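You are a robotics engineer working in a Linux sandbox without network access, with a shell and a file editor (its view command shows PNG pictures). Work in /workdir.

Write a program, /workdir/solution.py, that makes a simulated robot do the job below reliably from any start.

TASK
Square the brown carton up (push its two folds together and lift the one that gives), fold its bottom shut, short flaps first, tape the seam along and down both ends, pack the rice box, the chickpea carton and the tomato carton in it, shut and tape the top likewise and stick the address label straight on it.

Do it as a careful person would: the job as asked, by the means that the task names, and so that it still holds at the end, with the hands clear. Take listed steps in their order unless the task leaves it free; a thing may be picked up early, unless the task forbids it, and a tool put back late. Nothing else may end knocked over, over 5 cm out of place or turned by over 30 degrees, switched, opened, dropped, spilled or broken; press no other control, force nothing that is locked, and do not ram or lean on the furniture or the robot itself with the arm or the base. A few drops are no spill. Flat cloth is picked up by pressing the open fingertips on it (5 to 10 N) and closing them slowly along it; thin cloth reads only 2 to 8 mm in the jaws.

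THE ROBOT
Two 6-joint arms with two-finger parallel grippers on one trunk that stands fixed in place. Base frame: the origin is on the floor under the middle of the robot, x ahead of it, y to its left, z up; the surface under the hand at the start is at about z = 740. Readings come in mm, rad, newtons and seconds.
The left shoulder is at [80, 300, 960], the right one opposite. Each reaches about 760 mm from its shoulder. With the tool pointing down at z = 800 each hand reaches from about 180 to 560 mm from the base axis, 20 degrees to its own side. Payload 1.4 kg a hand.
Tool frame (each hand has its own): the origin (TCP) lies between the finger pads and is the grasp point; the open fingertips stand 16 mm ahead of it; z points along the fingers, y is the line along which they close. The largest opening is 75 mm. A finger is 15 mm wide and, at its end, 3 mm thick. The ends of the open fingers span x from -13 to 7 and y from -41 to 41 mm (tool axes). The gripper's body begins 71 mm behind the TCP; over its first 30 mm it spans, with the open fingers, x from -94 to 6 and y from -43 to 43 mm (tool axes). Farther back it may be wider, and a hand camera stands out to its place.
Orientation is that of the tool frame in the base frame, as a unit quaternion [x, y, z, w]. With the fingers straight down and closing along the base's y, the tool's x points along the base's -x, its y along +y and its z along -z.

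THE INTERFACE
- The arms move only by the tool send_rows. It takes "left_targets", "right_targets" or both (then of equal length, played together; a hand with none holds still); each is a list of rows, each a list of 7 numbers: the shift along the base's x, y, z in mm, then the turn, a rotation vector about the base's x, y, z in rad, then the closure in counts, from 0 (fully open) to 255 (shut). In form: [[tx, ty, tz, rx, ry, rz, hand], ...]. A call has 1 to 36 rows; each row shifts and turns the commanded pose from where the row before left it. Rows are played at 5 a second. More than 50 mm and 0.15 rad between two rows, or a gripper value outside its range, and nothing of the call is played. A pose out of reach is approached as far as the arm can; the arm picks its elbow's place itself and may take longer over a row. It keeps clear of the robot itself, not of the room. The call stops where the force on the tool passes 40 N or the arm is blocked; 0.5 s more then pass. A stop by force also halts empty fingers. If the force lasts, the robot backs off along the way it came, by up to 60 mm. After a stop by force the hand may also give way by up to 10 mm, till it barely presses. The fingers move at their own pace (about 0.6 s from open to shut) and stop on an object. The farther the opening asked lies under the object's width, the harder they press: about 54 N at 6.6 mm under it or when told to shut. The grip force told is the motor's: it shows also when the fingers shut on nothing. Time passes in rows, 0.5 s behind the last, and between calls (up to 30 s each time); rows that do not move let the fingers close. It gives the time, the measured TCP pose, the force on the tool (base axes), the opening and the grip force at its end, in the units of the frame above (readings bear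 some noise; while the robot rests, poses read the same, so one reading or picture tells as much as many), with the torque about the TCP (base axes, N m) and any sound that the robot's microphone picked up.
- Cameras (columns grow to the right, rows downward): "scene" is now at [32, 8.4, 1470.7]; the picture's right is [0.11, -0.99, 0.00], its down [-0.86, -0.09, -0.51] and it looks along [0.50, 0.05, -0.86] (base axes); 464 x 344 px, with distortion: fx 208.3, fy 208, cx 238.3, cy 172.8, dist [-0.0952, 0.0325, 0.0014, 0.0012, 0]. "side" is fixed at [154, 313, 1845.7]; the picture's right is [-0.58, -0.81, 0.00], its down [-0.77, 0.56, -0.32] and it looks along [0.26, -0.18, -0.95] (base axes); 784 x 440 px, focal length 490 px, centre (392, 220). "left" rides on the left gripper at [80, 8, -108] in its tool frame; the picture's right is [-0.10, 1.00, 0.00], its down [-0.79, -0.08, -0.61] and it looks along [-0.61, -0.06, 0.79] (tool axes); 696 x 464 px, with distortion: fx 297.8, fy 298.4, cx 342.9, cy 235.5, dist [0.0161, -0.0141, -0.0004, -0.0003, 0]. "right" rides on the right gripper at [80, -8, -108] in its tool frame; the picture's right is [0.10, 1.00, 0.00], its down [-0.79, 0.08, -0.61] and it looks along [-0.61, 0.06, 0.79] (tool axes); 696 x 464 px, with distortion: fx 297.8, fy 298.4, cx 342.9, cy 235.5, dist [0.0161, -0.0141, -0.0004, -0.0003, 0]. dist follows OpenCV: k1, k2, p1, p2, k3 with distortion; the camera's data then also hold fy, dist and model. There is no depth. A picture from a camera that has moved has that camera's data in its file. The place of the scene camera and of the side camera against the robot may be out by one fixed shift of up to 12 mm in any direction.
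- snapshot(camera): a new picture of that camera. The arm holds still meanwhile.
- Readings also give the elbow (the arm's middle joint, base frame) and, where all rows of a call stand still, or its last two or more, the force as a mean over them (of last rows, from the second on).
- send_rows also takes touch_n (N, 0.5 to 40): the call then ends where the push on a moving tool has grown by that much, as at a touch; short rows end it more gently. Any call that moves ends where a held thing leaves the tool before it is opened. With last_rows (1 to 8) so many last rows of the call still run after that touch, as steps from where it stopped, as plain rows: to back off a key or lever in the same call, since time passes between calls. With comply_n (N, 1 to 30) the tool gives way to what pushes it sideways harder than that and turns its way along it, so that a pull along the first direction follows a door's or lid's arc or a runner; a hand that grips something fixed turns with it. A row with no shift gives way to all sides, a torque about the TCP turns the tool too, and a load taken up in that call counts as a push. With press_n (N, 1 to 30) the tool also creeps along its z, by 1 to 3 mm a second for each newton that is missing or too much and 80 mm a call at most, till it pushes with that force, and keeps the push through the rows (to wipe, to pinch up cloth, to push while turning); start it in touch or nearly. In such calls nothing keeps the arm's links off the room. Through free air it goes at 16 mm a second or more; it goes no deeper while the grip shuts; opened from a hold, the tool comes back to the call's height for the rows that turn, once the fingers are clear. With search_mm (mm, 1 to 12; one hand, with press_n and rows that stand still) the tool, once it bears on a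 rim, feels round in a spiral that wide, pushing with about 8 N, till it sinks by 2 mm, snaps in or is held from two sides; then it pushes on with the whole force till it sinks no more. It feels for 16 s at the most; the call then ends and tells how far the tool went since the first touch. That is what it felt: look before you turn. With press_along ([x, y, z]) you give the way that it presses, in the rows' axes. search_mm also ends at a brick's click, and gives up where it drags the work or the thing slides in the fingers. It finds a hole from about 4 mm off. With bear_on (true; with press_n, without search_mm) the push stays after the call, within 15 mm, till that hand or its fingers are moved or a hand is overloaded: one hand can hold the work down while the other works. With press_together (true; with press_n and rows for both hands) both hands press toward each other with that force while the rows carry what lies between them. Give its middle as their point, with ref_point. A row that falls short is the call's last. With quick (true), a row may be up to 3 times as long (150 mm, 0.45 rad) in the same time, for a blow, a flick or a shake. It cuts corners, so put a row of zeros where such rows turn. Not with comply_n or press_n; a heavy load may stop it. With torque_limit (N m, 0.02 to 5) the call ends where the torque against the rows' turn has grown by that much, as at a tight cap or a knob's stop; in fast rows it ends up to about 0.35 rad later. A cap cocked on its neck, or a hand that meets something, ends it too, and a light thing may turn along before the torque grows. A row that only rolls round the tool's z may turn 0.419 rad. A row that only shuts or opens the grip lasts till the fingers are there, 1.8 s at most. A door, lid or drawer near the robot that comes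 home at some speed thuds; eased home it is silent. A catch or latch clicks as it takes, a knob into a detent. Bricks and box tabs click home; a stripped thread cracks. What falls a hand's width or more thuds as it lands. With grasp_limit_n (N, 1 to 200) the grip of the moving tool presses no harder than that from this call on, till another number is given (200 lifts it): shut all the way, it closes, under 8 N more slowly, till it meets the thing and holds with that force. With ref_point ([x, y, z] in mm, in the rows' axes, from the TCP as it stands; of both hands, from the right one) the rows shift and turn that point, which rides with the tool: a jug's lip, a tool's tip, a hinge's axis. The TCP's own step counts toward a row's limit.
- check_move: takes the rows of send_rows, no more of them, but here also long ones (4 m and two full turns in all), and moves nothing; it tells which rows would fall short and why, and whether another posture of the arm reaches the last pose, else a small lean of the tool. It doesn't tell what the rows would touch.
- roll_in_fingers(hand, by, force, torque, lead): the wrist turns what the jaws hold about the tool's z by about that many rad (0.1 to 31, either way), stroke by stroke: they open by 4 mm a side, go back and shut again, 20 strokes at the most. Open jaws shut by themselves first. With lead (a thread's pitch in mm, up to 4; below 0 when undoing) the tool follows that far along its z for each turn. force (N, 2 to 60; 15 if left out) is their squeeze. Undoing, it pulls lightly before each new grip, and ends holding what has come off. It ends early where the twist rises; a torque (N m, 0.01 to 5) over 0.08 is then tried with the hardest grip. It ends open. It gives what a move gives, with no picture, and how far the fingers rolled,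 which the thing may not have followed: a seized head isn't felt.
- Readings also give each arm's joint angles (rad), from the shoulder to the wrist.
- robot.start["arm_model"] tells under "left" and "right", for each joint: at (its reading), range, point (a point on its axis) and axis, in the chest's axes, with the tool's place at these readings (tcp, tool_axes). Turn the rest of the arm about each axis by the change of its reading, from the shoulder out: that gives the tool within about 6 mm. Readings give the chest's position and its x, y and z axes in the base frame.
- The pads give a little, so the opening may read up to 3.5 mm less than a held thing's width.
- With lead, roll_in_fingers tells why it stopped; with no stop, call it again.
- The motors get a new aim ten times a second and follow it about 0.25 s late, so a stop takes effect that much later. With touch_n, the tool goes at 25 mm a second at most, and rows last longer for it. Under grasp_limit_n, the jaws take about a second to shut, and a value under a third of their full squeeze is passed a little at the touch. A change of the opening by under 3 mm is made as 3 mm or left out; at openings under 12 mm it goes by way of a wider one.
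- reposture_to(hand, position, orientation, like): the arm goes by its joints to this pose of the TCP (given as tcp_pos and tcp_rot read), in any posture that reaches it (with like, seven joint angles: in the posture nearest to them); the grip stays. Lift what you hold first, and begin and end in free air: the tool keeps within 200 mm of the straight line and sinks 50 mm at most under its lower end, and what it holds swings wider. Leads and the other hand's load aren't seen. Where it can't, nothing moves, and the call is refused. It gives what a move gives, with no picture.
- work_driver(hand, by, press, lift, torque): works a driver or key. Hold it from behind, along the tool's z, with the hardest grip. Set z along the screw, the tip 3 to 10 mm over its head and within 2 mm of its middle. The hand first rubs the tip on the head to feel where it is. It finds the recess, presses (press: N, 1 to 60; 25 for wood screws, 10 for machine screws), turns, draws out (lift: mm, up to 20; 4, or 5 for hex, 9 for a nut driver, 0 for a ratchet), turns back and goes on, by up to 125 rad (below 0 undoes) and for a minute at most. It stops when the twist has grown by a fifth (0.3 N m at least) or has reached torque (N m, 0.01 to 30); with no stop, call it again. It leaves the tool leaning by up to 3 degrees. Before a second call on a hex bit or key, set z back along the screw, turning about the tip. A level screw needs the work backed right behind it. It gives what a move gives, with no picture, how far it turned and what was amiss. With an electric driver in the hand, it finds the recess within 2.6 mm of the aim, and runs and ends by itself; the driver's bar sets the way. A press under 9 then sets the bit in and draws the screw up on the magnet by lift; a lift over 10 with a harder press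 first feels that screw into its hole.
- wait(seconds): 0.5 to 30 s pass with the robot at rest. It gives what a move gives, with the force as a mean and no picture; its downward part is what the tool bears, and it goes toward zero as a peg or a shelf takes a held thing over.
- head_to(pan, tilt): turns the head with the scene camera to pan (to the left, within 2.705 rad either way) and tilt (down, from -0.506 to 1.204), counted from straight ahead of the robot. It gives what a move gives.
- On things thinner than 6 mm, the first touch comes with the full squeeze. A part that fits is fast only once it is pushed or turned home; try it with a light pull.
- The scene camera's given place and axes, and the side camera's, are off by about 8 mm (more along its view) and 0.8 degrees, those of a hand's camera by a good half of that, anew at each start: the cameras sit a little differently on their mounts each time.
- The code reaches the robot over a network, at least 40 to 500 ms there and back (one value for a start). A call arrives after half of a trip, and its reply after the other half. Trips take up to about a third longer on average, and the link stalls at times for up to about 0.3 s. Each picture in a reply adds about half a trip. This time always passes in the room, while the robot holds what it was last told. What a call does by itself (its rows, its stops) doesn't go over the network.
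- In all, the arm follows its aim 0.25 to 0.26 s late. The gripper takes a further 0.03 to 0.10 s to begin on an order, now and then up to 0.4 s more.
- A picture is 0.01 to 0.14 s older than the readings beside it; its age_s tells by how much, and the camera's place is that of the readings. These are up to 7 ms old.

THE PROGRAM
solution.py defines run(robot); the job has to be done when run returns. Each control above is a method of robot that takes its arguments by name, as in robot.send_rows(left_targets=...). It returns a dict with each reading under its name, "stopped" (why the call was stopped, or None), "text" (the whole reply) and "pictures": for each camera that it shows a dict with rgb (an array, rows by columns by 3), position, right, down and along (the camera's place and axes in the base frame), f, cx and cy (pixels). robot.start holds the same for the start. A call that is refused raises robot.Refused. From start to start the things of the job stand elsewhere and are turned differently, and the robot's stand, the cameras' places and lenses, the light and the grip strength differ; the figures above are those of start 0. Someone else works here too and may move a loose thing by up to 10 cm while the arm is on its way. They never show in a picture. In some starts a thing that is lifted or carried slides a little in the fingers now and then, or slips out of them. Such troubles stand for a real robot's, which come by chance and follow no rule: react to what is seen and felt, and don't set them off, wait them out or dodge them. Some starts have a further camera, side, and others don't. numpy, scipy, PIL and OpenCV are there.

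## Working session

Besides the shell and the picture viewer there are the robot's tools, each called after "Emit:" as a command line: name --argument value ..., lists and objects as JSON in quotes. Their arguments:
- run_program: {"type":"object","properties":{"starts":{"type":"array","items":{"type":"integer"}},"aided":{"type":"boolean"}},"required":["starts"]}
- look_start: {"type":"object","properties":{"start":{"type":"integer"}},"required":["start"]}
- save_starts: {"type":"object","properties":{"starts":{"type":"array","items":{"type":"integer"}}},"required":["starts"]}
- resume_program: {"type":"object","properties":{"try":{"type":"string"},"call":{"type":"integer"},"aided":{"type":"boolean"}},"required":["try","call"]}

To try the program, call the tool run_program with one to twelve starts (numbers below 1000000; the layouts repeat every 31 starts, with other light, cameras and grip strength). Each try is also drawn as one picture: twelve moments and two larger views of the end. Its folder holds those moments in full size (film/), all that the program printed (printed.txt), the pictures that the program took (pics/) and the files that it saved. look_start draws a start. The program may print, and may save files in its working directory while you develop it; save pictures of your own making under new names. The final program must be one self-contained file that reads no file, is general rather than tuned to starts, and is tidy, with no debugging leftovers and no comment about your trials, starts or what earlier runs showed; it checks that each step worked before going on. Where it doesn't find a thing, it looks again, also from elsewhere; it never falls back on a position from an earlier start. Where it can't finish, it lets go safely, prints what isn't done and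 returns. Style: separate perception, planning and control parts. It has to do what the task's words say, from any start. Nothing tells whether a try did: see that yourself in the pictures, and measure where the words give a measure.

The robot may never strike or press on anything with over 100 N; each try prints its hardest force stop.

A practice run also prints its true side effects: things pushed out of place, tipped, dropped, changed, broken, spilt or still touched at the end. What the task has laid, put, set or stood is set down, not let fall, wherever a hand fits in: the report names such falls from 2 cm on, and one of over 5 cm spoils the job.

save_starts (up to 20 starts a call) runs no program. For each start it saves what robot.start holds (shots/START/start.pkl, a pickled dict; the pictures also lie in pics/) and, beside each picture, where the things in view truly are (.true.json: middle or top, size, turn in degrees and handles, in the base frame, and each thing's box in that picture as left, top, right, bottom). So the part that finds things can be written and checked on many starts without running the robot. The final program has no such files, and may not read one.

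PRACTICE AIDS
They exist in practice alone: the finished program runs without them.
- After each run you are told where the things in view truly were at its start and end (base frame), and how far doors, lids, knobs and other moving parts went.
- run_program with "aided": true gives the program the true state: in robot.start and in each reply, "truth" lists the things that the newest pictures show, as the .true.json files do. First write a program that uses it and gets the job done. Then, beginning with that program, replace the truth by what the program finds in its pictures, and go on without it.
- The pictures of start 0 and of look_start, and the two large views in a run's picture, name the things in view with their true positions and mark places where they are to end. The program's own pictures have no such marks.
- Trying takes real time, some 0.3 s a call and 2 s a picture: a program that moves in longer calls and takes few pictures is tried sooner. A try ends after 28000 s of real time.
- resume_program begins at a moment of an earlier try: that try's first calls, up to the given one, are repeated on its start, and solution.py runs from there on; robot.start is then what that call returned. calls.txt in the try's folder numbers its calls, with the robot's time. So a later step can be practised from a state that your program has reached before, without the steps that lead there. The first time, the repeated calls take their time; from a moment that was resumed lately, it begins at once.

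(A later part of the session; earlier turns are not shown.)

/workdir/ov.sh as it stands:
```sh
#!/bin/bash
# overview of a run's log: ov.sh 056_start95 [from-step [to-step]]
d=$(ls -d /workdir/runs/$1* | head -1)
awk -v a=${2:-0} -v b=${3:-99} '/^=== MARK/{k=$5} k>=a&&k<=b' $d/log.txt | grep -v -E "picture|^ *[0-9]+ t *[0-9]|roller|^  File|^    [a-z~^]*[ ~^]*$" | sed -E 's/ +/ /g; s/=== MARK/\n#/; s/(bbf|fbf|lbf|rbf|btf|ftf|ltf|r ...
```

Emit:
run_program --starts '[208,209,210,211,212,213,214,215,216,217]' --aided true

```text
start 208: the program ran to its end; ended at 686 s after 348 calls; force stops 0; side effects: kit gun is still touched; picture: runs/077_start208/film.png
truly, at the start (base frame, mm): brown carton middle [506.0, 90.0, 742.0], turned -83.0 degrees; rice box middle [521.0, 387.0, 760.0], turned -166.0 degrees; brown carton inside top [462.0, 85.0, 828.0], turned -83.0 degrees; chickpea carton middle [478.0, 285.0, 761.0], turned 11.0 degrees; tomato carton middle [485.0, -436.0, 759.0], turned -102.0 degrees; address label middle [674.0, 339.0, 815.0], turned -94.0 degrees; brown carton back bottom flap middle [433.0, -90.0, 752.0], turned to 0.0 degrees (shut 90.0, open 0.0); brown carton front bottom flap middle [413.0, 79.0, 742.0], turned to 0.0 degrees (shut 90.0, open 0.0); brown carton right bottom flap middle [441.0, -124.0, 745.0], turned to -0.0 degrees (shut 90.0, open 0.0); brown carton left bottom flap middle [413.0, 114.0, 749.0], turned to 0.0 degrees (shut 90.0, open 0.0); brown carton back wall middle [526.0, -79.0, 752.0], turned to 178.0 degrees (shut 90.0, open 0.0); brown carton left wall middle [502.0, 125.0, 749.0], turned to 2.0 degrees (shut 90.0, open 0.0); red tape gun middle [517.0, -261.0, 769.0], turned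 -14.0 degrees; brown carton back top flap middle [619.0, -67.0, 752.0], turned to 0.0 degrees (shut 90.0, open 0.0); brown carton front top flap middle [599.0, 101.0, 742.0], turned to 0.0 degrees (shut 90.0, open 0.0); brown carton left top flap middle [591.0, 136.0, 749.0], turned to 0.0 degrees (shut 90.0, open 0.0)
truly, at the end (base frame, mm): brown carton middle [375.0, -117.0, 876.0], turned -83.0 degrees; rice box middle [537.0, 421.0, 760.0], turned -179.0 degrees; brown carton inside top [461.0, -106.0, 921.0], turned -83.0 degrees; chickpea carton middle [380.0, 360.0, 761.0], turned 90.0 degrees; tomato carton middle [355.0, -717.0, 759.0], turned -85.0 degrees; address label middle [674.0, 339.0, 815.0], turned -94.0 degrees; red tape gun middle [434.0, 67.0, 1111.0], turned -83.0 degrees; brown carton left bottom flap middle [450.0, -31.0, 922.0], turned to 92.0 degrees (shut 90.0, open 0.0); brown carton left wall middle [447.0, 12.0, 876.0], turned to 87.9 degrees (shut 90.0, open 0.0); brown carton front bottom flap middle [418.0, -111.0, 927.0], turned to 90.3 degrees (shut 90.0, open 0.0); brown carton back bottom flap middle [505.0, -107.0, 927.0], turned to 90.2 degrees (shut 90.0, open 0.0); brown carton back wall middle [548.0, -102.0, 876.0], turned to 92.1 degrees (shut 90.0, open 0.0); brown carton left top flap middle [447.0, 12.0, 787.0], turned to 0.0 degrees (shut 90.0, open 0.0); brown carton front top flap middle [376.0, -117.0, 783.0], turned to 1.1 degrees (shut 90.0, open 0.0); brown carton back top flap middle [548.0, -102.0, 783.0], turned to 0.3 degrees (shut 90.0, open 0.0)
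truly, parts that move: brown carton back bottom flap turns from 90 (shut) to 0 (open) degrees: 0 at the start, -0.6 to 90.3 on the way, 90.2 at the end; brown carton front bottom flap turns from 90 (shut) to 0 (open) degrees: 0 at the start, -0.8 to 90.4 on the way, 90.3 at the end; brown carton right bottom flap turns from 90 (shut) to 0 (open) degrees: -0 at the start, -0 to 169.9 on the way, 91 at the end; brown carton left bottom flap turns from 90 (shut) to 0 (open) degrees: 0 at the start, 0 to 172 on the way, 92 at the end; brown carton back wall turns from 90 (shut) to 0 (open) degrees: 178 at the start, 45 to 178 on the way, 92.1 at the end; brown carton left wall turns from 90 (shut) to 0 (open) degrees: 2 at the start, 2 to 135 on the way, 87.9 at the end; brown carton back top flap turns from 90 (shut) to 0 (open) degrees: 0 at the start, -0.3 to 3.6 on the way, 0.3 at the end; brown carton front top flap turns from 90 (shut) to 0 (open) degrees: 0 at the start, -0.9 to 2.2 on the way, 1.1 at the end

start 209: the program ran to its end; ended at 1121 s after 533 calls; force stops 0; side effects: none; picture: runs/077_start209/film.png
truly, at the start (base frame, mm): brown carton middle [438.0, 2.0, 742.0], turned -90.0 degrees; rice box middle [480.0, 380.0, 760.0], turned -14.0 degrees; brown carton inside top [394.0, 2.0, 828.0], turned -90.0 degrees; chickpea carton middle [414.0, 197.0, 761.0], turned -1.0 degrees; tomato carton middle [440.0, -492.0, 759.0], turned -17.0 degrees; address label middle [639.0, 257.0, 815.0], turned -129.0 degrees; brown carton left bottom flap middle [348.0, 37.0, 749.0], turned to 0.0 degrees (shut 90.0, open 0.0); brown carton front bottom flap middle [344.0, 2.0, 742.0], turned to 0.0 degrees (shut 90.0, open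 0.0); brown carton left wall middle [438.0, 37.0, 749.0], turned to 2.0 degrees (shut 90.0, open 0.0); brown carton right bottom flap middle [349.0, -203.0, 745.0], turned to -0.0 degrees (shut 90.0, open 0.0); brown carton back bottom flap middle [345.0, -168.0, 752.0], turned to 0.0 degrees (shut 90.0, open 0.0); brown carton right wall middle [438.0, -203.0, 745.0], turned to 2.0 degrees (shut 90.0, open 0.0); brown carton left top flap middle [528.0, 37.0, 749.0], turned to 0.0 degrees (shut 90.0, open 0.0); red tape gun middle [556.0, -351.0, 769.0], turned -4.0 degrees; brown carton back wall middle [438.0, -168.0, 752.0], turned to 178.0 degrees (shut 90.0, open 0.0); brown carton front top flap middle [532.0, 2.0, 742.0], turned to 0.0 degrees (shut 90.0, open 0.0)
truly, at the end (base frame, mm): rice box middle [505.0, -142.0, 767.0], turned -86.0 degrees; brown carton inside top [458.0, -111.0, 748.0], turned -86.0 degrees; chickpea carton middle [422.0, -148.0, 768.0], turned -86.0 degrees; tomato carton middle [464.0, -134.0, 807.0], turned 95.0 degrees; address label middle [639.0, 257.0, 815.0], turned -129.0 degrees; label feeder middle [659.0, 241.0, 777.0], turned -129.0 degrees; brown carton left wall middle [449.0, 8.0, 792.0], turned to 87.8 degrees (shut 90.0, open 0.0); brown carton left top flap middle [454.0, -35.0, 835.0], turned to 95.3 degrees (shut 90.0, open 0.0); brown carton left bottom flap middle [454.0, -35.0, 745.0], turned to 89.7 degrees (shut 90.0, open 0.0); red tape gun middle [412.0, -668.0, 769.0], turned 18.0 degrees; brown carton front top flap middle [501.0, -108.0, 843.0], turned to 89.6 degrees (shut 90.0, open 0.0); leaflet middle [904.0, 9.0, 873.0], turned -101.0 degrees; brown carton front bottom flap middle [501.0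, -108.0, 742.0], turned to 90.0 degrees (shut 90.0, open 0.0); brown carton back top flap middle [415.0, -120.0, 843.0], turned to 90.0 degrees (shut 90.0, open 0.0)
truly, parts that move: brown carton left bottom flap turns from 90 (shut) to 0 (open) degrees: 0 at the start, 0 to 172 on the way, 89.7 at the end; brown carton front bottom flap turns from 90 (shut) to 0 (open) degrees: 0 at the start, -1.8 to 90.4 on the way, 90 at the end; brown carton left wall turns from 90 (shut) to 0 (open) degrees: 2 at the start, 2 to 135 on the way, 87.8 at the end; brown carton right bottom flap turns from 90 (shut) to 0 (open) degrees: -0 at the start, -0 to 170.9 on the way, 89.7 at the end; brown carton back bottom flap turns from 90 (shut) to 0 (open) degrees: 0 at the start, -1.5 to 90.4 on the way, 90 at the end; brown carton right wall turns from 90 (shut) to 0 (open) degrees: 2 at the start, 2 to 135 on the way, 87.8 at the end; brown carton left top flap turns from 90 (shut) to 0 (open) degrees: 0 at the start, -97.4 to 171.8 on the way, 95.3 at the end; brown carton back wall turns from 90 (shut) to 0 (open) degrees: 178 at the start, 45 to 178 on the way, 92.2 at the end

start 210: the program ran to its end; ended at 1435 s after 629 calls; force stops 0; side effects: none; picture: runs/077_start210/film.png
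truly, at the start (base frame, mm): brown carton middle [442.0, 89.0, 742.0], turned -84.0 degrees; rice box middle [411.0, 440.0, 760.0], turned -60.0 degrees; brown carton inside top [397.0, 84.0, 828.0], turned -84.0 degrees; chickpea carton middle [384.0, 294.0, 761.0], turned 23.0 degrees; tomato carton middle [401.0, -453.0, 759.0], turned 43.0 degrees; address label middle [606.0, 314.0, 815.0], turned -94.0 degrees; brown carton back bottom flap middle [367.0, -90.0, 752.0], turned to 0.0 degrees (shut 90.0, open 0.0); brown carton front bottom flap middle [348.0, 79.0, 742.0], turned to 0.0 degrees (shut 90.0, open 0.0); brown carton left bottom flap middle [348.0, 114.0, 749.0], turned to 0.0 degrees (shut 90.0, open 0.0); brown carton back wall middle [461.0, -80.0, 752.0], turned to 178.0 degrees (shut 90.0, open 0.0); brown carton left wall middle [438.0, 124.0, 749.0], turned to 2.0 degrees (shut 90.0, open 0.0); brown carton back top flap middle [554.0, -69.0, 752.0], turned to 0.0 degrees (shut 90.0, open 0.0); brown carton front top flap middle [535.0, 100.0, 742.0], turned to 0.0 degrees (shut 90.0, open 0.0); brown carton left top flap middle [527.0, 134.0, 749.0], turned to 0.0 degrees (shut 90.0, open 0.0); red tape gun middle [542.0, -264.0, 769.0], turned -5.0 degrees; label feeder middle [632.0, 312.0, 777.0], turned -94.0 degrees
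truly, at the end (base frame, mm): rice box middle [500.0, -62.0, 767.0], turned 87.0 degrees; brown carton inside top [457.0, -31.0, 748.0], turned -92.0 degrees; chickpea carton middle [417.0, -72.0, 768.0], turned -93.0 degrees; tomato carton middle [458.0, -71.0, 807.0], turned 86.0 degrees; address label middle [424.0, -48.0, 845.0], turned 178.0 degrees; red tape gun middle [474.0, -628.0, 769.0], turned 27.0 degrees
truly, parts that move: brown carton back bottom flap turns from 90 (shut) to 0 (open) degrees: 0 at the start, -1.5 to 90.5 on the way, 90 at the end; brown carton front bottom flap turns from 90 (shut) to 0 (open) degrees: 0 at the start, -1.6 to 90.4 on the way, 90 at the end; brown carton left bottom flap turns from 90 (shut) to 0 (open) degrees: 0 at the start, 0 to 172 on the way, 89.7 at the end; brown carton back wall turns from 90 (shut) to 0 (open) degrees: 178 at the start, 45 to 178 on the way, 92.3 at the end; brown carton left wall turns from 90 (shut) to 0 (open) degrees: 2 at the start, 2 to 135 on the way, 87.7 at the end; brown carton back top flap turns from 90 (shut) to 0 (open) degrees: 0 at the start, -2.1 to 90.3 on the way, 89.7 at the end; brown carton front top flap turns from 90 (shut) to 0 (open) degrees: 0 at the start, -0.4 to 90.3 on the way, 89.9 at the end; brown carton left top flap turns from 90 (shut) to 0 (open) degrees: 0 at the start, -97.5 to 171.4 on the way, 95.3 at the end

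start 211: the program ran to its end; ended at 1299 s after 664 calls; force stops 0; side effects: none; picture: runs/077_start211/film.png
truly, at the start (base frame, mm): brown carton middle [415.0, 57.0, 742.0], turned -90.0 degrees; rice box middle [338.0, 437.0, 760.0], turned 72.0 degrees; brown carton inside top [370.0, 57.0, 828.0], turned -90.0 degrees; chickpea carton middle [383.0, 301.0, 761.0], turned 18.0 degrees; tomato carton middle [363.0, -470.0, 759.0], turned -106.0 degrees; address label middle [520.0, 308.0, 815.0], turned -90.0 degrees; brown carton back bottom flap middle [321.0, -112.0, 752.0], turned to 0.0 degrees (shut 90.0, open 0.0); brown carton front bottom flap middle [321.0, 57.0, 742.0], turned to 0.0 degrees (shut 90.0, open 0.0); brown carton left bottom flap middle [325.0, 93.0, 749.0], turned to 0.0 degrees (shut 90.0, open 0.0); brown carton back wall middle [415.0, -112.0, 752.0], turned to 178.0 degrees (shut 90.0, open 0.0); brown carton left wall middle [415.0, 93.0, 749.0], turned to 2.0 degrees (shut 90.0, open 0.0); label feeder middle [546.0, 307.0, 777.0], turned -90.0 degrees; brown carton left top flap middle [505.0, 93.0, 749.0], turned to 0.0 degrees (shut 90.0, open 0.0); brown carton back top flap middle [509.0, -112.0, 752.0], turned to 0.0 degrees (shut 90.0, open 0.0); brown carton front top flap middle [509.0, 57.0, 742.0], turned to 0.0 degrees (shut 90.0, open 0.0); red tape gun middle [444.0, -327.0, 769.0], turned 0.0 degrees
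truly, at the end (base frame, mm): brown carton middle [551.0, -106.0, 792.0], turned -87.0 degrees; rice box middle [508.0, -135.0, 767.0], turned -86.0 degrees; brown carton inside top [465.0, -110.0, 748.0], turned -87.0 degrees; chickpea carton middle [428.0, -135.0, 768.0], turned -85.0 degrees; tomato carton middle [475.0, -148.0, 807.0], turned -87.0 degrees; address label middle [520.0, 308.0, 815.0], turned -90.0 degrees; red tape gun middle [472.0, -548.0, 769.0], turned 37.0 degrees
truly, parts that move: brown carton back bottom flap turns from 90 (shut) to 0 (open) degrees: 0 at the start, -4.1 to 90.4 on the way, 90 at the end; brown carton front bottom flap turns from 90 (shut) to 0 (open) degrees: 0 at the start, -1.5 to 90.4 on the way, 90 at the end; brown carton left bottom flap turns from 90 (shut) to 0 (open) degrees: 0 at the start, 0 to 172 on the way, 89.7 at the end; brown carton back wall turns from 90 (shut) to 0 (open) degrees: 178 at the start, 45 to 178 on the way, 92.2 at the end; brown carton left wall turns from 90 (shut) to 0 (open) degrees: 2 at the start, 2 to 135 on the way, 87.8 at the end; brown carton left top flap turns from 90 (shut) to 0 (open) degrees: 0 at the start, -104.6 to 172 on the way, 95.4 at the end; brown carton back top flap turns from 90 (shut) to 0 (open) degrees: 0 at the start, -0.2 to 90.3 on the way, 90.2 at the end; brown carton front top flap turns from 90 (shut) to 0 (open) degrees: 0 at the start, -3.6 to 90.3 on the way, 90.3 at the end

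start 212: the program ran to its end; ended at 1054 s after 547 calls; force stops 0; side effects: none; picture: runs/077_start212/film.png
truly, at the start (base frame, mm): brown carton middle [423.0, 56.0, 742.0], turned -82.0 degrees; rice box middle [349.0, 397.0, 760.0], turned 175.0 degrees; brown carton inside top [378.0, 50.0, 828.0], turned -82.0 degrees; chickpea carton middle [351.0, 290.0, 761.0], turned 156.0 degrees; tomato carton middle [335.0, -463.0, 759.0], turned -138.0 degrees; address label middle [564.0, 332.0, 815.0], turned -73.0 degrees; brown carton back bottom flap middle [353.0, -125.0, 752.0], turned to 0.0 degrees (shut 90.0, open 0.0); brown carton front bottom flap middle [330.0, 43.0, 742.0], turned to 0.0 degrees (shut 90.0, open 0.0); brown carton left bottom flap middle [329.0, 79.0, 749.0], turned to 0.0 degrees (shut 90.0, open 0.0); brown carton back wall middle [445.0, -112.0, 752.0], turned to 178.0 degrees (shut 90.0, open 0.0); brown carton left wall middle [418.0, 91.0, 749.0], turned to 2.0 degrees (shut 90.0, open 0.0); brown carton left top flap middle [507.0, 103.0, 749.0], turned to 0.0 degrees (shut 90.0, open 0.0); label feeder middle [589.0, 339.0, 777.0], turned -73.0 degrees; brown carton back top flap middle [538.0, -100.0, 752.0], turned to 0.0 degrees (shut 90.0, open 0.0); red tape gun middle [408.0, -299.0, 769.0], turned 2.0 degrees; brown carton front top flap middle [516.0, 68.0, 742.0], turned to 0.0 degrees (shut 90.0, open 0.0)
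truly, at the end (base frame, mm): rice box middle [504.0, -138.0, 767.0], turned 99.0 degrees; brown carton inside top [461.0, -109.0, 748.0], turned -84.0 degrees; chickpea carton middle [425.0, -147.0, 768.0], turned 101.0 degrees; tomato carton middle [470.0, -144.0, 807.0], turned -81.0 degrees; address label middle [541.0, 330.0, 839.0], turned -73.0 degrees; red tape gun middle [315.0, -517.0, 769.0], turned 20.0 degrees
truly, parts that move: brown carton back bottom flap turns from 90 (shut) to 0 (open) degrees: 0 at the start, -1.5 to 90.4 on the way, 90 at the end; brown carton front bottom flap turns from 90 (shut) to 0 (open) degrees: 0 at the start, -1.5 to 90.3 on the way, 90 at the end; brown carton left bottom flap turns from 90 (shut) to 0 (open) degrees: 0 at the start, 0 to 172 on the way, 89.7 at the end; brown carton back wall turns from 90 (shut) to 0 (open) degrees: 178 at the start, 45 to 178 on the way, 92.3 at the end; brown carton left wall turns from 90 (shut) to 0 (open) degrees: 2 at the start, 2 to 135 on the way, 87.7 at the end; brown carton left top flap turns from 90 (shut) to 0 (open) degrees: 0 at the start, -96.5 to 172 on the way, 94.5 at the end; brown carton back top flap turns from 90 (shut) to 0 (open) degrees: 0 at the start, -1.3 to 90.3 on the way, 90.1 at the end; brown carton front top flap turns from 90 (shut) to 0 (open) degrees: 0 at the start, -1.8 to 90.3 on the way, 90.2 at the end

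start 213: the program ran to its end; ended at 1177 s after 567 calls; force stops 0; side effects: none; picture: runs/077_start213/film.png
truly, at the start (base frame, mm): brown carton middle [445.0, 70.0, 742.0], turned -96.0 degrees; rice box middle [494.0, 433.0, 760.0], turned -75.0 degrees; brown carton inside top [400.0, 74.0, 828.0], turned -96.0 degrees; chickpea carton middle [436.0, 277.0, 761.0], turned -101.0 degrees; tomato carton middle [357.0, -454.0, 759.0], turned -117.0 degrees; address label middle [571.0, 268.0, 815.0], turned -101.0 degrees; brown carton back bottom flap middle [335.0, -90.0, 752.0], turned to 0.0 degrees (shut 90.0, open 0.0); brown carton back wall middle [428.0, -99.0, 752.0], turned to 178.0 degrees (shut 90.0, open 0.0); brown carton front bottom flap middle [351.0, 79.0, 742.0], turned to 0.0 degrees (shut 90.0, open 0.0); brown carton left bottom flap middle [358.0, 114.0, 749.0], turned to 0.0 degrees (shut 90.0, open 0.0); brown carton left wall middle [448.0, 105.0, 749.0], turned to 2.0 degrees (shut 90.0, open 0.0); brown carton back top flap middle [521.0, -108.0, 752.0], turned to 0.0 degrees (shut 90.0, open 0.0); brown carton front top flap middle [538.0, 61.0, 742.0], turned to 0.0 degrees (shut 90.0, open 0.0); brown carton left top flap middle [537.0, 96.0, 749.0], turned to 0.0 degrees (shut 90.0, open 0.0); red tape gun middle [500.0, -306.0, 769.0], turned -1.0 degrees
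truly, at the end (base frame, mm): rice box middle [506.0, -101.0, 767.0], turned -90.0 degrees; brown carton inside top [467.0, -68.0, 748.0], turned -92.0 degrees; chickpea carton middle [431.0, -99.0, 768.0], turned 91.0 degrees; tomato carton middle [472.0, -122.0, 808.0], turned -93.0 degrees; address label middle [448.0, -66.0, 845.0], turned -179.0 degrees
truly, parts that move: brown carton back bottom flap turns from 90 (shut) to 0 (open) degrees: 0 at the start, -4.3 to 90.5 on the way, 90 at the end; brown carton back wall turns from 90 (shut) to 0 (open) degrees: 178 at the start, 45 to 178 on the way, 92.2 at the end; brown carton front bottom flap turns from 90 (shut) to 0 (open) degrees: 0 at the start, -1.5 to 90.5 on the way, 90 at the end; brown carton left bottom flap turns from 90 (shut) to 0 (open) degrees: 0 at the start, 0 to 172 on the way, 89.7 at the end; brown carton left wall turns from 90 (shut) to 0 (open) degrees: 2 at the start, 2 to 135 on the way, 87.8 at the end; brown carton back top flap turns from 90 (shut) to 0 (open) degrees: 0 at the start, -0.4 to 90.3 on the way, 90.1 at the end; brown carton front top flap turns from 90 (shut) to 0 (open) degrees: 0 at the start, -4.8 to 90.3 on the way, 90.1 at the end; brown carton left top flap turns from 90 (shut) to 0 (open) degrees: 0 at the start, -108.3 to 172 on the way, 96.4 at the end

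start 214: the program ran to its end; ended at 213 s after 114 calls; force stops 0; side effects: none; picture: runs/077_start214/film.png
truly, at the start (base frame, mm): rice box middle [471.0, 448.0, 760.0], turned -110.0 degrees; brown carton inside top [439.0, 117.0, 828.0], turned -84.0 degrees; chickpea carton middle [430.0, 322.0, 761.0], turned 8.0 degrees; tomato carton middle [459.0, -484.0, 759.0], turned 90.0 degrees; address label middle [669.0, 275.0, 815.0], turned -60.0 degrees; brown carton back bottom flap middle [407.0, -57.0, 752.0], turned to 0.0 degrees (shut 90.0, open 0.0); brown carton front bottom flap middle [390.0, 112.0, 742.0], turned to 0.0 degrees (shut 90.0, open 0.0); brown carton back wall middle [501.0, -48.0, 752.0], turned to 178.0 degrees (shut 90.0, open 0.0); brown carton left bottom flap middle [390.0, 147.0, 749.0], turned to 0.0 degrees (shut 90.0, open 0.0); brown carton left wall middle [480.0, 156.0, 749.0], turned to 2.0 degrees (shut 90.0, open 0.0); brown carton back top flap middle [594.0, -38.0, 752.0], turned to 0.0 degrees (shut 90.0, open 0.0)
truly, at the end (base frame, mm): brown carton middle [492.0, -39.0, 876.0], turned -114.0 degrees; rice box middle [471.0, 448.0, 760.0], turned -110.0 degrees; brown carton inside top [572.0, -74.0, 921.0], turned -114.0 degrees; chickpea carton middle [580.0, 416.0, 761.0], turned 45.0 degrees; tomato carton middle [402.0, -479.0, 759.0], turned 103.0 degrees; address label middle [669.0, 275.0, 815.0], turned -60.0 degrees; red tape gun middle [453.0, -628.0, 769.0], turned 28.0 degrees
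truly, parts that move: brown carton back bottom flap turns from 90 (shut) to 0 (open) degrees: 0 at the start, 0 to 0.1 on the way, 0 at the end; brown carton front bottom flap turns from 90 (shut) to 0 (open) degrees: 0 at the start, 0 to 0.1 on the way, 0.1 at the end; brown carton back wall turns from 90 (shut) to 0 (open) degrees: 178 at the start, 45 to 178 on the way, 96 at the end; brown carton left bottom flap turns from 90 (shut) to 0 (open) degrees: 0 at the start, 0 to 0 on the way, 0 at the end; brown carton left wall turns from 90 (shut) to 0 (open) degrees: 2 at the start, 2 to 135 on the way, 84 at the end; brown carton back top flap turns from 90 (shut) to 0 (open) degrees: 0 at the start, 0 to 1.7 on the way, 1.7 at the end; brown carton left top flap turns from 90 (shut) to 0 (open) degrees: 0 at the start, 0 to 0 on the way, 0 at the end; brown carton front top flap turns from 90 (shut) to 0 (open) degrees: 0 at the start, 0 to 1.3 on the way, 1 at the end

start 215: the program ran to its end; ended at 1364 s after 706 calls; force stops 0; side effects: none; picture: runs/077_start215/film.png
truly, at the start (base frame, mm): rice box middle [481.0, 478.0, 760.0], turned -51.0 degrees; brown carton inside top [470.0, 107.0, 828.0], turned -90.0 degrees; chickpea carton middle [492.0, 279.0, 761.0], turned -161.0 degrees; tomato carton middle [499.0, -459.0, 759.0], turned 177.0 degrees; address label middle [620.0, 358.0, 815.0], turned -90.0 degrees; brown carton back bottom flap middle [421.0, -62.0, 752.0], turned to 0.0 degrees (shut 90.0, open 0.0); brown carton right bottom flap middle [425.0, -98.0, 745.0], turned to -0.0 degrees (shut 90.0, open 0.0); brown carton back wall middle [515.0, -62.0, 752.0], turned to 178.0 degrees (shut 90.0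, open 0.0); brown carton front bottom flap middle [421.0, 107.0, 742.0], turned to 0.0 degrees (shut 90.0, open 0.0); brown carton left bottom flap middle [425.0, 143.0, 749.0], turned to 0.0 degrees (shut 90.0, open 0.0); brown carton back top flap middle [609.0, -62.0, 752.0], turned to 0.0 degrees (shut 90.0, open 0.0); brown carton left wall middle [515.0, 143.0, 749.0], turned to 2.0 degrees (shut 90.0, open 0.0); red tape gun middle [544.0, -277.0, 769.0], turned 0.0 degrees; brown carton front top flap middle [609.0, 107.0, 742.0], turned to 0.0 degrees (shut 90.0, open 0.0); brown carton left top flap middle [605.0, 143.0, 749.0], turned to 0.0 degrees (shut 90.0, open 0.0)
truly, at the end (base frame, mm): brown carton middle [542.0, -102.0, 792.0], turned -86.0 degrees; rice box middle [504.0, -128.0, 767.0], turned -88.0 degrees; brown carton inside top [455.0, -108.0, 748.0], turned -86.0 degrees; chickpea carton middle [430.0, -140.0, 768.0], turned 94.0 degrees; tomato carton middle [466.0, -142.0, 808.0], turned -85.0 degrees; address label middle [620.0, 358.0, 815.0], turned -90.0 degrees; red tape gun middle [467.0, -633.0, 769.0], turned 28.0 degrees
truly, parts that move: brown carton back bottom flap turns from 90 (shut) to 0 (open) degrees: 0 at the start, -0.7 to 90.4 on the way, 90 at the end; brown carton right bottom flap turns from 90 (shut) to 0 (open) degrees: -0 at the start, -0 to 172 on the way, 89.7 at the end; brown carton back wall turns from 90 (shut) to 0 (open) degrees: 178 at the start, 45 to 178 on the way, 92.2 at the end; brown carton front bottom flap turns from 90 (shut) to 0 (open) degrees: 0 at the start, 0 to 90.4 on the way, 90 at the end; brown carton left bottom flap turns from 90 (shut) to 0 (open) degrees: 0 at the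 start, 0 to 172 on the way, 89.7 at the end; brown carton back top flap turns from 90 (shut) to 0 (open) degrees: 0 at the start, -0.2 to 90.3 on the way, 90.2 at the end; brown carton left wall turns from 90 (shut) to 0 (open) degrees: 2 at the start, 2 to 135 on the way, 87.8 at the end; brown carton front top flap turns from 90 (shut) to 0 (open) degrees: 0 at the start, -3 to 90.3 on the way, 90.3 at the end

start 216: the program ran to its end; ended at 898 s after 429 calls; force stops 0; side effects: none; picture: runs/077_start216/film.png
truly, at the start (base frame, mm): brown carton middle [406.0, -41.0, 742.0], turned -91.0 degrees; rice box middle [463.0, 277.0, 760.0], turned -21.0 degrees; brown carton inside top [362.0, -40.0, 828.0], turned -91.0 degrees; chickpea carton middle [488.0, 154.0, 761.0], turned 158.0 degrees; tomato carton middle [375.0, -556.0, 759.0], turned -50.0 degrees; address label middle [629.0, 171.0, 815.0], turned -93.0 degrees; brown carton back bottom flap middle [308.0, -208.0, 752.0], turned to 0.0 degrees (shut 90.0, open 0.0); brown carton back wall middle [402.0, -211.0, 752.0], turned to 178.0 degrees (shut 90.0, open 0.0); brown carton front bottom flap middle [312.0, -39.0, 742.0], turned to 0.0 degrees (shut 90.0, open 0.0); brown carton left bottom flap middle [317.0, -4.0, 749.0], turned to 0.0 degrees (shut 90.0, open 0.0); brown carton left wall middle [407.0, -6.0, 749.0], turned to 2.0 degrees (shut 90.0, open 0.0); brown carton back top flap middle [496.0, -213.0, 752.0], turned to 0.0 degrees (shut 90.0, open 0.0); brown carton front top flap middle [500.0, -43.0, 742.0], turned to 0.0 degrees (shut 90.0, open 0.0); brown carton left top flap middle [497.0, -8.0, 749.0], turned to 0.0 degrees (shut 90.0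, open 0.0); red tape gun middle [481.0, -393.0, 769.0], turned -11.0 degrees
truly, at the end (base frame, mm): brown carton middle [546.0, -102.0, 792.0], turned -85.0 degrees; rice box middle [504.0, -147.0, 767.0], turned -84.0 degrees; chickpea carton middle [422.0, -153.0, 768.0], turned 95.0 degrees; tomato carton middle [469.0, -149.0, 807.0], turned 96.0 degrees; address label middle [629.0, 171.0, 815.0], turned -93.0 degrees; red tape gun middle [294.0, -693.0, 769.0], turned -5.0 degrees
truly, parts that move: brown carton back bottom flap turns from 90 (shut) to 0 (open) degrees: 0 at the start, -0.3 to 90.4 on the way, 90 at the end; brown carton back wall turns from 90 (shut) to 0 (open) degrees: 178 at the start, 45 to 178 on the way, 92.2 at the end; brown carton front bottom flap turns from 90 (shut) to 0 (open) degrees: 0 at the start, 0 to 90.4 on the way, 90 at the end; brown carton left bottom flap turns from 90 (shut) to 0 (open) degrees: 0 at the start, 0 to 172 on the way, 89.7 at the end; brown carton left wall turns from 90 (shut) to 0 (open) degrees: 2 at the start, 2 to 135 on the way, 87.8 at the end; brown carton back top flap turns from 90 (shut) to 0 (open) degrees: 0 at the start, -14.3 to 90.3 on the way, 49.1 at the end; brown carton front top flap turns from 90 (shut) to 0 (open) degrees: 0 at the start, -1.1 to 90.3 on the way, 50.2 at the end; brown carton left top flap turns from 90 (shut) to 0 (open) degrees: 0 at the start, -100.7 to 172 on the way, 95 at the end

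start 217: the program ran to its end; ended at 1138 s after 563 calls; force stops 0; side effects: none; picture: runs/077_start217/film.png
truly, at the start (base frame, mm): brown carton middle [349.0, 141.0, 742.0], turned -77.0 degrees; rice box middle [352.0, 550.0, 760.0], turned -122.0 degrees; brown carton inside top [306.0, 131.0, 828.0], turned -77.0 degrees; chickpea carton middle [375.0, 377.0, 761.0], turned -141.0 degrees; tomato carton middle [418.0, -387.0, 759.0], turned 99.0 degrees; address label middle [545.0, 368.0, 815.0], turned -123.0 degrees; brown carton back bottom flap middle [295.0, -46.0, 752.0], turned to 0.0 degrees (shut 90.0, open 0.0); brown carton back wall middle [386.0, -25.0, 752.0], turned to 178.0 degrees (shut 90.0, open 0.0); brown carton front bottom flap middle [258.0, 120.0, 742.0], turned to 0.0 degrees (shut 90.0, open 0.0); brown carton left bottom flap middle [254.0, 155.0, 749.0], turned to 0.0 degrees (shut 90.0, open 0.0); brown carton left wall middle [342.0, 175.0, 749.0], turned to 2.0 degrees (shut 90.0, open 0.0); brown carton left top flap middle [429.0, 194.0, 749.0], turned to 0.0 degrees (shut 90.0, open 0.0); brown carton back top flap middle [478.0, -5.0, 752.0], turned to 0.0 degrees (shut 90.0, open 0.0); brown carton front top flap middle [441.0, 161.0, 742.0], turned to 0.0 degrees (shut 90.0, open 0.0); label feeder middle [566.0, 353.0, 777.0], turned -123.0 degrees; red tape gun middle [491.0, -219.0, 769.0], turned 7.0 degrees
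truly, at the end (base frame, mm): rice box middle [500.0, 3.0, 767.0], turned 91.0 degrees; brown carton inside top [456.0, 36.0, 748.0], turned -90.0 degrees; chickpea carton middle [416.0, -2.0, 768.0], turned 90.0 degrees; tomato carton middle [461.0, 5.0, 807.0], turned -83.0 degrees; address label middle [422.0, 28.0, 845.0], turned -179.0 degrees
truly, parts that move: brown carton back bottom flap turns from 90 (shut) to 0 (open) degrees: 0 at the start, -1.5 to 90.4 on the way, 90 at the end; brown carton back wall turns from 90 (shut) to 0 (open) degrees: 178 at the start, 45 to 178 on the way, 92.2 at the end; brown carton front bottom flap turns from 90 (shut) to 0 (open) degrees: 0 at the start, -2.2 to 90.4 on the way, 90 at the end; brown carton left bottom flap turns from 90 (shut) to 0 (open) degrees: 0 at the start, 0 to 172 on the way, 89.7 at the end; brown carton left wall turns from 90 (shut) to 0 (open) degrees: 2 at the start, 2 to 135 on the way, 87.8 at the end; brown carton left top flap turns from 90 (shut) to 0 (open) degrees: 0 at the start, -99.8 to 172 on the way, 94.6 at the end; brown carton back top flap turns from 90 (shut) to 0 (open) degrees: 0 at the start, -1.6 to 90.3 on the way, 89.9 at the end; brown carton front top flap turns from 90 (shut) to 0 (open) degrees: 0 at the start, -0.6 to 90.3 on the way, 90.1 at the end
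```

```bash
cd /workdir; cat > bo.sh <<'E'
#!/bin/bash
# batch overview: bo.sh 077
for d in /workdir/runs/$1*; do echo -n "$(basename $d | sed 's/.*start//'): "; grep -E "MARK|!!! [A-Z]|NO RIP|SLIP|taped|   label" $d/log.txt | sed -E 's/=== MARK ([0-9]+) step ([0-9]+).* t ([0-9]+)/#\2@\1/; s/!!! (Failure|Dropped)//; s/SLIP.*/SLIP/; s/ +/ /g' | tr '\n' ' ' | sed -E 's/(#[0-9]+@[0-9]+ )+(#[0-9]+@[0-9]+)/\2/g'; echo; done
E
chmod +x bo.sh; ./bo.sh 077
```

```text
208: #6@192 ('the roller is not on the carton') ('the roller is not on the carton') ('the roller is not on the carton') 
209: #6@173  taped 1.0 #13@405  taped 1.0 #14@488  label [ 63.7 110. 10. ] -0.98 ('the label has not come off')  label [53.5 93.3 30. ] -0.98 ('the label has not come off')  label [ 89.3 139.2 -80. ] -0.99 ('the label has not come off') !!! Traceback (most recent call last): 
210: #6@170  taped 1.0 #9@291 ('the left hand lost what it held') #10@329 ('the left hand lost what it held') #13@426  taped 1.0 #14@509  label [-114. 110. 60.] -0.98  label [-14.9 -33.7 -0.9] 0.81 #15@557 ('the tape gun is not under the hand') ('the tape gun is not under the hand') ('the tape gun is not under the hand') 
211: #6@186  taped 1.0 #13@427 ('the carton has not followed') ('the carton has not followed') ('the carton has not followed')  self.confirm(room.carton, room.carton.untaped()) 
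212: #6@173  taped 1.0 #13@396  taped 1.0 #14@482  label [104.9 119.8 -70. ] -0.98  label [ 82.1 105.9 80. ] -0.98 ('the label is not on the carton')  label [ 81.5 111. 80. ] -0.98 ('the label feeder is not to be seen')  label [ 79.5 126.4 80. ] -0.98 ('the label feeder is not to be seen') !!! Traceback (most recent call last): 
213: #6@184  taped 1.0 #13@423  taped 1.0 #14@492  label [ 84.1 102.2 -90. ] -0.98  label [ 4.3 -20. 1.1] 0.84 #16@567 
214: #3@82  SLIP ('the carton has left the hands')  SLIP ('the carton has left the hands') #4@112 ('no way found for standing') ('no way found for standing') ('no way found for standing') 
215: #6@189  taped 1.0 #13@428 ('the carton has not followed') ('the carton has not followed') ('the carton has not followed')  self.confirm(room.carton, room.carton.untaped()) 
216: #6@173  taped 1.0 #13@403 ('no way found for fetching') ('no way found for fetching') ('no way found for fetching') 
217: #6@173  taped 1.0 #13@400  taped 1.0 #14@486  label [-128.3 103.4 50. ] -0.98  label [ -5.7 -34. -0.1] 0.8 #16@563 
```

```bash
cd /workdir
awk '/MARK.*step 6/{f=1} f' runs/077_start208/log.txt | grep -v picture | awk '/plan Taping/{n++} n>=1' | grep -E "roller|ROLLER|!!!|peek|C=|TOUCH|heard" | cut -c1-150 | sed -n 1,42p
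```

```text
204 t413.5 | r [564 -394 921] e[0. 0. 0.] r[0 0 0] F[0 1 -1] o21.8 TOUCH2r
     roller [-205.1   63.7 -175.8] off [0.  0.  3.8]
     ROLLER seen [-217.1   66.7 -175.8] 0.76 true [-216.6   70.5 -174.8] carton off [-3.2 -3. ] -0.3
     roller [-157.8    0.3   -0.9] off [12.  -3.   3.8]
     ROLLER seen [-156.3   -2.7   -0.9] 0.77 true [-156.3    0.4   -0.5] carton off [-3.2 -4. ] -0.3
     roller [-156.9    0.2  -50.6] off [10.5 -0.   3.8]
     roller [-133.1    2.1  -50.1] off [10.5 -0.   3.8]
215 t434.5 | r [491 -294 1064] e[1.6 -21.1 -15.6] r[-7 2 -6] F[0 -5 -4] o21.8 heard: rip
     roller [-128.    -1.8  -47.5] off [10.5 -0.   3.8]
216 t437.3 | r [490 -286 1103] e[3.1 -24.6 -20.9] r[-8 2 -6] F[2 -6 -6] o21.8 heard: rip, rip
     roller [-134.1   -1.2  -14.9] off [18.  -0.   3.8]
     roller [-137.7    0.3   -4.1] off [18.  -0.   3.8]
     roller [-102.2    0.2   20.6] off [18.  -0.   3.8]
     roller [-103.1    5.1   13.9] off [18.  -0.   3.8]
220 t445.5 | r [487 -286 1088] e[2.8 3.7 20.6] r[4 -4 0] F[-1 1 6] o21.8 heard: rip
     roller [-109.3    0.8    9.2] off [18.  -0.   3.8]
     ROLLER seen [-101.8    2.3   12. ] 0.97 true [-101.     8.7   13.6] carton off [-3.  -6.1] -0.3
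222 t449.4 | r [472 -171 1102] e[3.8 -1.5 20.5] r[2 -5 -1] F[0 -1 4] o21.8 heard: rip, rip
     roller [-54.5  -0.8   5.5] off [10.5 -1.5  1. ]
   peek [-3.  -6.1] -0.3 tilt 90 bbf=89 btf=0 bw=92 fbf=90 ftf=1 lbf=92 ltf=0 lw=87
225 t457.6 | l [135 565 990] e[1.2 -0.5 0.7] r[0 0 0] F[0 2 0] o75.0 heard: rip
226 t461.5 | r [456  9 1061] e[-0.6 -3.2 -4.3] r[-3 0 0] F[1 1 0] o21.8 heard: rip
     roller [-32.4  -3.6  -7.1] off [10.5 -1.5  1. ]
     roller [-32.3  -3.7  -7.2] off [10.5 -1.5  1. ]
     roller [-39.4  -0.9   9.1] off [ 10.5  -1.5 -18.2]
     ROLLER seen [-34.9  -0.9  12. ] 1.27 true [-33.4  -0.1  12. ] carton off [-3.3 -4. ] -0.3
230 t466.2 | r [450  59 1040] e[0.5 -6.9 2.6] r[-9 -1 -1] F[-1 -2 4] o21.8 heard: rip
     roller [ 7.9 -2.  12.6] off [  6.   -1.5 -21.2]
     roller [ 7.9 -2.  12.6] off [  6.   -1.5 -21.2]
     ROLLER seen [ 6.4 -2.  12. ] 1.38 true [ 7.2 -2.3 12.4] carton off [-3.2 -4. ] -0.3
233 t470.3 | r [441 142 984] e[1.2 -4.7 2.2] r[-11  0 -1] F[-1 -2 3] o21.8 heard: rip, rip
     roller [59.4 -1.  10.1] off [  7.5  -1.5 -20.6]
     roller [59.3 -1.9  9.6] off [  7.5  -1.5 -20.6]
     ROLLER seen [65.3 -3.4 12. ] 1.32 true [66.3 -3.4 12.4] carton off [-3.2 -4. ] -0.3
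236 t474.0 | r [436 193 914] e[0.3 -1.7 3.8] r[-12  0 -1] F[0 -2 4] o21.8 heard: rip
     roller [106.7  -1.4  10.8] off [  1.5   0.  -23. ]
     roller [106.8  -1.4  10.8] off [  1.5   0.  -23. ]
239 t477.5 | r [440 161 1037] e[-0.3 -0.6 -9.5] r[2 1 0] F[0 2 -5] o21.8 heard: snap
!!! Failure('the roller is not on the carton')
244 t492.9 | r [323 -558 762] e[0. 0. 0.] r[0 0 0] F[0 -1 0] o21.8 TOUCH1r
   C=0 tip 90 [ 464.4 -106.6] 96.0   (3917 0.77 0.86)  
   C=0 tip 90 [ 464.5 -106.7] 96.1   (3903 0.77 0.86)  
```

```bash
cd /workdir; for r in 211 215; do awk '/MARK.*step 13/{f=1} f' runs/077_start$r/log.txt | grep -E -B2 "C=|!!!" | grep -E "C=|!!!|faces" | cut -c1-170 | head -12; done; ./ov.sh 077_start216 13 13 900;  ./ov.sh 077_start210 15 15 1500 | sed -E 's/moved=False[^|]*\|//g'
```

```text
   C=0 tip 270 [ 461.3 -110. ] 94.9  (50.0, 50.0) (4933 0.85 0.93) ERR [2.8 0.7] -0.3 miss 2 bbf=90 btf=49 fbf=90 ftf=49 lbf=89 ltf=95 lw=87 rbf=89 rtf=88 rw=87
   C=0 tip 270 [ 461.5 -110.8] 95.2  (50.0, 50.0) (4822 0.82 0.92)  
     faces 270 1.2 0.33 0.12
   C=1 tip 270 [ 463.1 -109.6] 94.5  (50.0, 50.0) (4945 0.86 0.93) (4894 0.84 0.83)  
     faces 270 1.2 0.33 0.12
   C=1 tip 270 [ 463.2 -109.7] 94.5  (50.0, 50.0) (4950 0.86 0.93) (4898 0.84 0.84)  
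!!! Failure('the carton has not followed')
   C=0 tip 270 [ 463.2 -109.6] 94.5  (50.0, 50.0) (4903 0.84 0.84)  
   C=0 tip 270 [ 463.2 -109.6] 94.5  (50.0, 50.0) (4903 0.84 0.84)  
     faces 270 1.19 0.33 0.12
   C=1 tip 270 [ 465.4 -110.2] 93.8  (50.0, 50.0) (4947 0.87 0.94) (4892 0.84 0.84)  
     faces 270 1.2 0.33 0.12
   C=0 tip 270 [ 459.2 -110.4] 94.3  (50.0, 50.0) (5893 0.87 0.94) ERR [ 4.7 -0.4] -0.4 miss 2 bbf=90 btf=49 fbf=90 ftf=50 lbf=89 ltf=95 lw=87 rbf=89 rtf=88 rw=87
   C=0 tip 270 [ 459.6 -111.2] 94.4  (50.0, 50.0) (5791 0.85 0.95)  
     faces 270 1.21 0.33 0.14
   C=1 tip 270 [ 459.8 -108.8] 94.3  (50.0, 50.0) (5834 0.88 0.96) (5760 0.85 0.85)  
     faces 270 1.21 0.33 0.14
   C=1 tip 270 [ 459.8 -109. ] 94.3  (50.0, 50.0) (5838 0.88 0.95) (5762 0.85 0.86)  
!!! Failure('the carton has not followed')
   C=0 tip 270 [ 459.8 -108.9] 94.3  (50.0, 50.0) (5772 0.85 0.84)  
   C=0 tip 270 [ 459.7 -108.8] 94.3  (50.0, 50.0) (5778 0.85 0.83)  
     faces 270 1.21 0.32 0.14
   C=1 tip 270 [ 460.2 -109.1] 94.2  (50.0, 50.0) (5833 0.88 0.97) (5765 0.85 0.85)  
     faces 270 1.21 0.32 0.14
|# 403 step 13 tape the top t 852| Carrying 1.0| moved=False tip 270 [440.7 -6.9] 89.1 (50.0, 50.0) (4161 0.80 0.85) (4161 0.80 0.85) ERR [ 1.7 -3.5] -0.5 miss 2 bbf=90 btf=49 fbf=90 ftf=50 lbf=89 ltf=95 lw=87 rbf=89 rtf=88 rw=87| spans [244 244 244 243 243]| C=0 tip 270 [ 460.2 -113.2] 95.4 (50.0, 50.0) (4207 0.82 0.91) ERR [ 0.2 -0.4] -0.4 miss 2 bbf=90 btf=49 fbf=90 ftf=50 lbf=89 ltf=95 lw=87 rbf=89 rtf=88 rw=87| saw tape [ 308 -705 35] [0.89] ERR [ 13.6 -12.2 -0. ] 39| saw tape [ 327 -720 74] [0.69] ERR [ 32.6 -26.8 -0. ] 78| Fetching -1.0|!!! Failure('no way found for fetching')| C=0 tip 270 [ 460.4 -113. ] 95.6 (50.0, 50.0) (4146 0.80 0.91) | saw tape [ 304 -701 25] [0.86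] ERR [ 9.7 -7.7 -0. ] 30| saw tape [ 327 -720 74] [0.69] ERR [ 32.5 -27. -0. ] 78| Fetching -1.0|!!! Failure('no way found for fetching')| C=0 tip 270 [ 460.3 -112.7] 95.5 (50.0, 50.0) (4140 0.80 0.90) | saw tape 

|# 557 step 15 gun back t 1267| Carrying 1.0|  spans [243 242 239 240 239]| C=0 tip 270 [459.1 -34. ] 89.4 (1985 0.56 0.93) ERR [1.8 0.7] 0.4 miss 2 bbf=90 btf=89 fbf=90 ftf=89 lbf=89 ltf=95 lw=87 rtf=89| saw tape [ 475 -619 28] [0.74] ERR [ 0.8 8.5 -0. ] 1| Moving 1.0| saw tape [ 474 -621 30] [0.47, 0.93] ERR [ 0.3 7.4 -10.3] 2| saw tape [ 479 -619 29] [0.26, 0.89] ERR [ 5.2 9.3 -10.2] 2| saw tape [ 475 -619 29] [0.74] ERR [ 0.8 8.5 -0. ] 1| Moving 1.0| saw tape [ 475 -621 30] [0.47, 0.94] ERR [ 0.6 7.5 -10.4] 2| saw tape [ 479 -619 29] [0.29, 0.86] ERR [ 4.8 8.8 -10. ] 2| saw tape [ 475 -619 29] [0.74] ERR [ 0.8 8.6 -0. ] 1| Moving 1.0| saw tape [ 475 -620 30] [0.46, 0.94] ERR [ 0.9 7.6 -10.4] 2| saw tape [ 479 -619 29] [0.29, 0.86] ERR [ 5. 8.9 -10. ] 2| saw tape [ 475 -620 28] [0.74] ERR [ 0.8 8.5 -0. ] 1|!!! Failure('the tape gun is not under the hand')| C=0 tip 270 [459.4 -34. ] 89.5 (1898 0.54 0.93) | saw tape [ 475 -619 28] [0.74] ERR [ 0.9 8.5 -0. ] 1| Moving 1.0| saw tape [ 474 -620 30] [0.47, 0.95] ERR [ 0.5 7.9 -10.3] 2| saw tape [ 479 -619 29] [0.29, 0.85] ERR [ 5. 8.7 -9.9] 2| saw tape [ 475 -619 29] [0.74] ERR [ 0.8 8.6 -0. ] 1| Moving 1.0| saw tape [ 475 -620 30] [0.45, 0.94] ERR [ 0.9 7.8 -10.4] 2| saw tape [ 479 -619 29] [0.29, 0.82] ERR [ 4.8 9.1 -10.1] 2| saw tape [ 475 -619 28] [0.74] ERR [ 0.8 8.6 -0.
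```

```bash
cd /workdir; for r in 209 212 213; do echo $r; awk '/MARK.*step 14/{f=1} f' runs/077_start$r/log.txt | cut -c1-125 | awk '/!!!|MARK.*step 15/{print; exit} {print}' | grep -v "picture scene" | sed -n 4,22p; done
```

```text
209
   saw labe [ 637  258 -129] [0.73] ERR [-1.8  1.3  0. ] 0
    plan Labelling 0.97
492 t1057.3 | l [546 333 848] e[-1.1 -0.1 -0.1] r[0 0 0] F[0 1 1] o25.9 
493 picture left
   saw labe [ 623  260 -121] [0.59, 0.54] ERR [-16.3   3.3  -2.6] 8
494 t1059.2 | l [544 309 815] e[1.2 -1.2 -0.4] r[0 0 0] F[0 -1 2] o25.9 
495 picture left
   saw labe [ 577  258 -139] [-0.22, 0.48] ERR [-62.1   1.5  -3.6] -10
496 t1061.4 | l [574 291 815] e[0.4 1.8 1.6] r[0 0 0] F[-1 1 1] o25.9 
497 t1064.2 | l [574 291 815] e[0.2 1.2 -0.2] r[0 0 0] F[-1 1 -1] o0.0 
498 t1066.0 | l [574 291 840] e[0.5 1.5 -0.8] r[0 0 0] F[0 0 -1] o0.0 
499 t1067.9 | l [574 291 905] e[1.3 1.3 -0.4] r[0 0 0] F[0 0 -1] o0.0 
500 picture left
501 t1070.0 | l [574 291 905] e[0.3 1.5 -1.6] r[0 0 0] F[0 0 -1] o25.9 
!!! Failure('the label has not come off')
212
   saw labe [561 330 -74] [0.71] ERR [-2.9 -2.4  0. ] 0
    plan Labelling 0.9
486 t976.2 | l [450 298 853] e[-0.8 -1.7 -0.3] r[0 0 0] F[1 0 0] o25.8 
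487 picture left
   saw labe [557 322 -75] [0.39, 0.89] ERR [ -6.9 -10.  -16.1] -2
488 t978.0 | l [469 300 807] e[0.7 0.3 -0.5] r[0 0 1] F[0 0 1] o25.8 
489 picture left
   saw labe [552 315 -76] [0.0, 0.83] ERR [-11.7 -16.6 -14.6] -2
490 t979.8 | l [503 309 807] e[-0.1 1.4 1.9] r[0 0 0] F[0 0 0] o25.8 
491 t982.2 | l [503 309 807] e[0.3 0.3 1.5] r[0 0 -1] F[1 0 1] o0.0 
492 t982.7 | l [503 309 808] e[0. 0. 0.] r[0 0 0] F[0 0 -1] o0.0 stopped in row 1 (left hand): the held thing left the tool; 
493 t984.9 | l [503 309 897] e[-0.2 -0.3 0.4] r[0 0 0] F[1 0 -1] o0.0 
494 picture left
495 t988.5 | l [421 -57 952] e[-0. -0.4 -0.1] r[0 0 0] F[1 -1 0] o0.0 
496 t989.9 | l [422 -70 922] e[-0.5 1.7 -0.4] r[0 0 0] F[-1 1 1] o0.0 
498 t992.8 | l [421 -57 858] e[0.2 -2.  0.6] r[0 0 0] F[-2 1 0] o0.0 
500 t998.2 | r [429 -154 899] e[-1.4 -0.4 1. ] r[0 0 0] F[-2 0 0] o0.0 
501 t999.2 | r [429 -154 879] e[-0.8 0.1 -0.4] r[0 0 0] F[-1 0 0] o0.0 
502 t1000.8 | r [427 -153 864] e[0. 0. 0.] r[0 0 0] F[-1 0 0] o0.0 TOUCH2r
213
   saw labe [ 574  263 -101] [0.67] ERR [ 3.3 -5.1  0. ] 0
    plan Labelling 0.93
496 t1047.3 | l [460 286 850] e[-1.  0.6 -1.6] r[0 0 0] F[1 1 1] o26.0 
497 picture left
   saw labe [ 563  265 -101] [0.86, 0.57] ERR [-8.3 -3.4 21. ] 0
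498 t1049.0 | l [473 284 841] e[-0.5 -0.5 2.3] r[0 0 0] F[0 0 1] o26.0 
499 picture left
   saw labe [ 556  264 -102] [0.86, 0.64] ERR [-14.9  -4.   21.4] 0
500 t1050.8 | l [500 276 842] e[2.9 -0.2 0.8] r[0 0 0] F[0 0 2] o26.0 
501 t1054.0 | l [500 276 842] e[3.2 -0.5 4.3] r[0 -1 0] F[-2 -1 2] o0.4 
502 t1055.7 | l [500 276 867] e[1.6 -0.3 -0.7] r[0 0 0] F[0 0 -1] o0.4 
503 t1057.6 | l [500 276 932] e[1.7 -0.5 -2.4] r[0 0 0] F[1 0 -2] o0.4 
504 picture left
505 t1061.8 | l [435 -61 952] e[2.5 -0.8 0.5] r[0 0 0] F[-1 1 0] o0.4 
506 t1063.3 | l [436 -74 923] e[-0.7 0.1 0.1] r[0 0 0] F[2 0 0] o0.4 
508 t1066.5 | l [435 -61 858] e[-1.5 -3.5 12.4] r[-3 0 -2] F[-2 1 7] o0.4 
510 t1072.2 | r [434 -159 899] e[-2.5 -0.2 -0. ] r[0 0 0] F[1 0 0] o0.0 
511 t1073.3 | r [434 -159 879] e[0.5 0.9 0.7] r[0 0 0] F[0 0 0] o0.0 
512 t1074.9 | r [434 -158 867] e[0. 0. 0.] r[0 0 0] F[0 -1 0] o0.0 TOUCH1r
```

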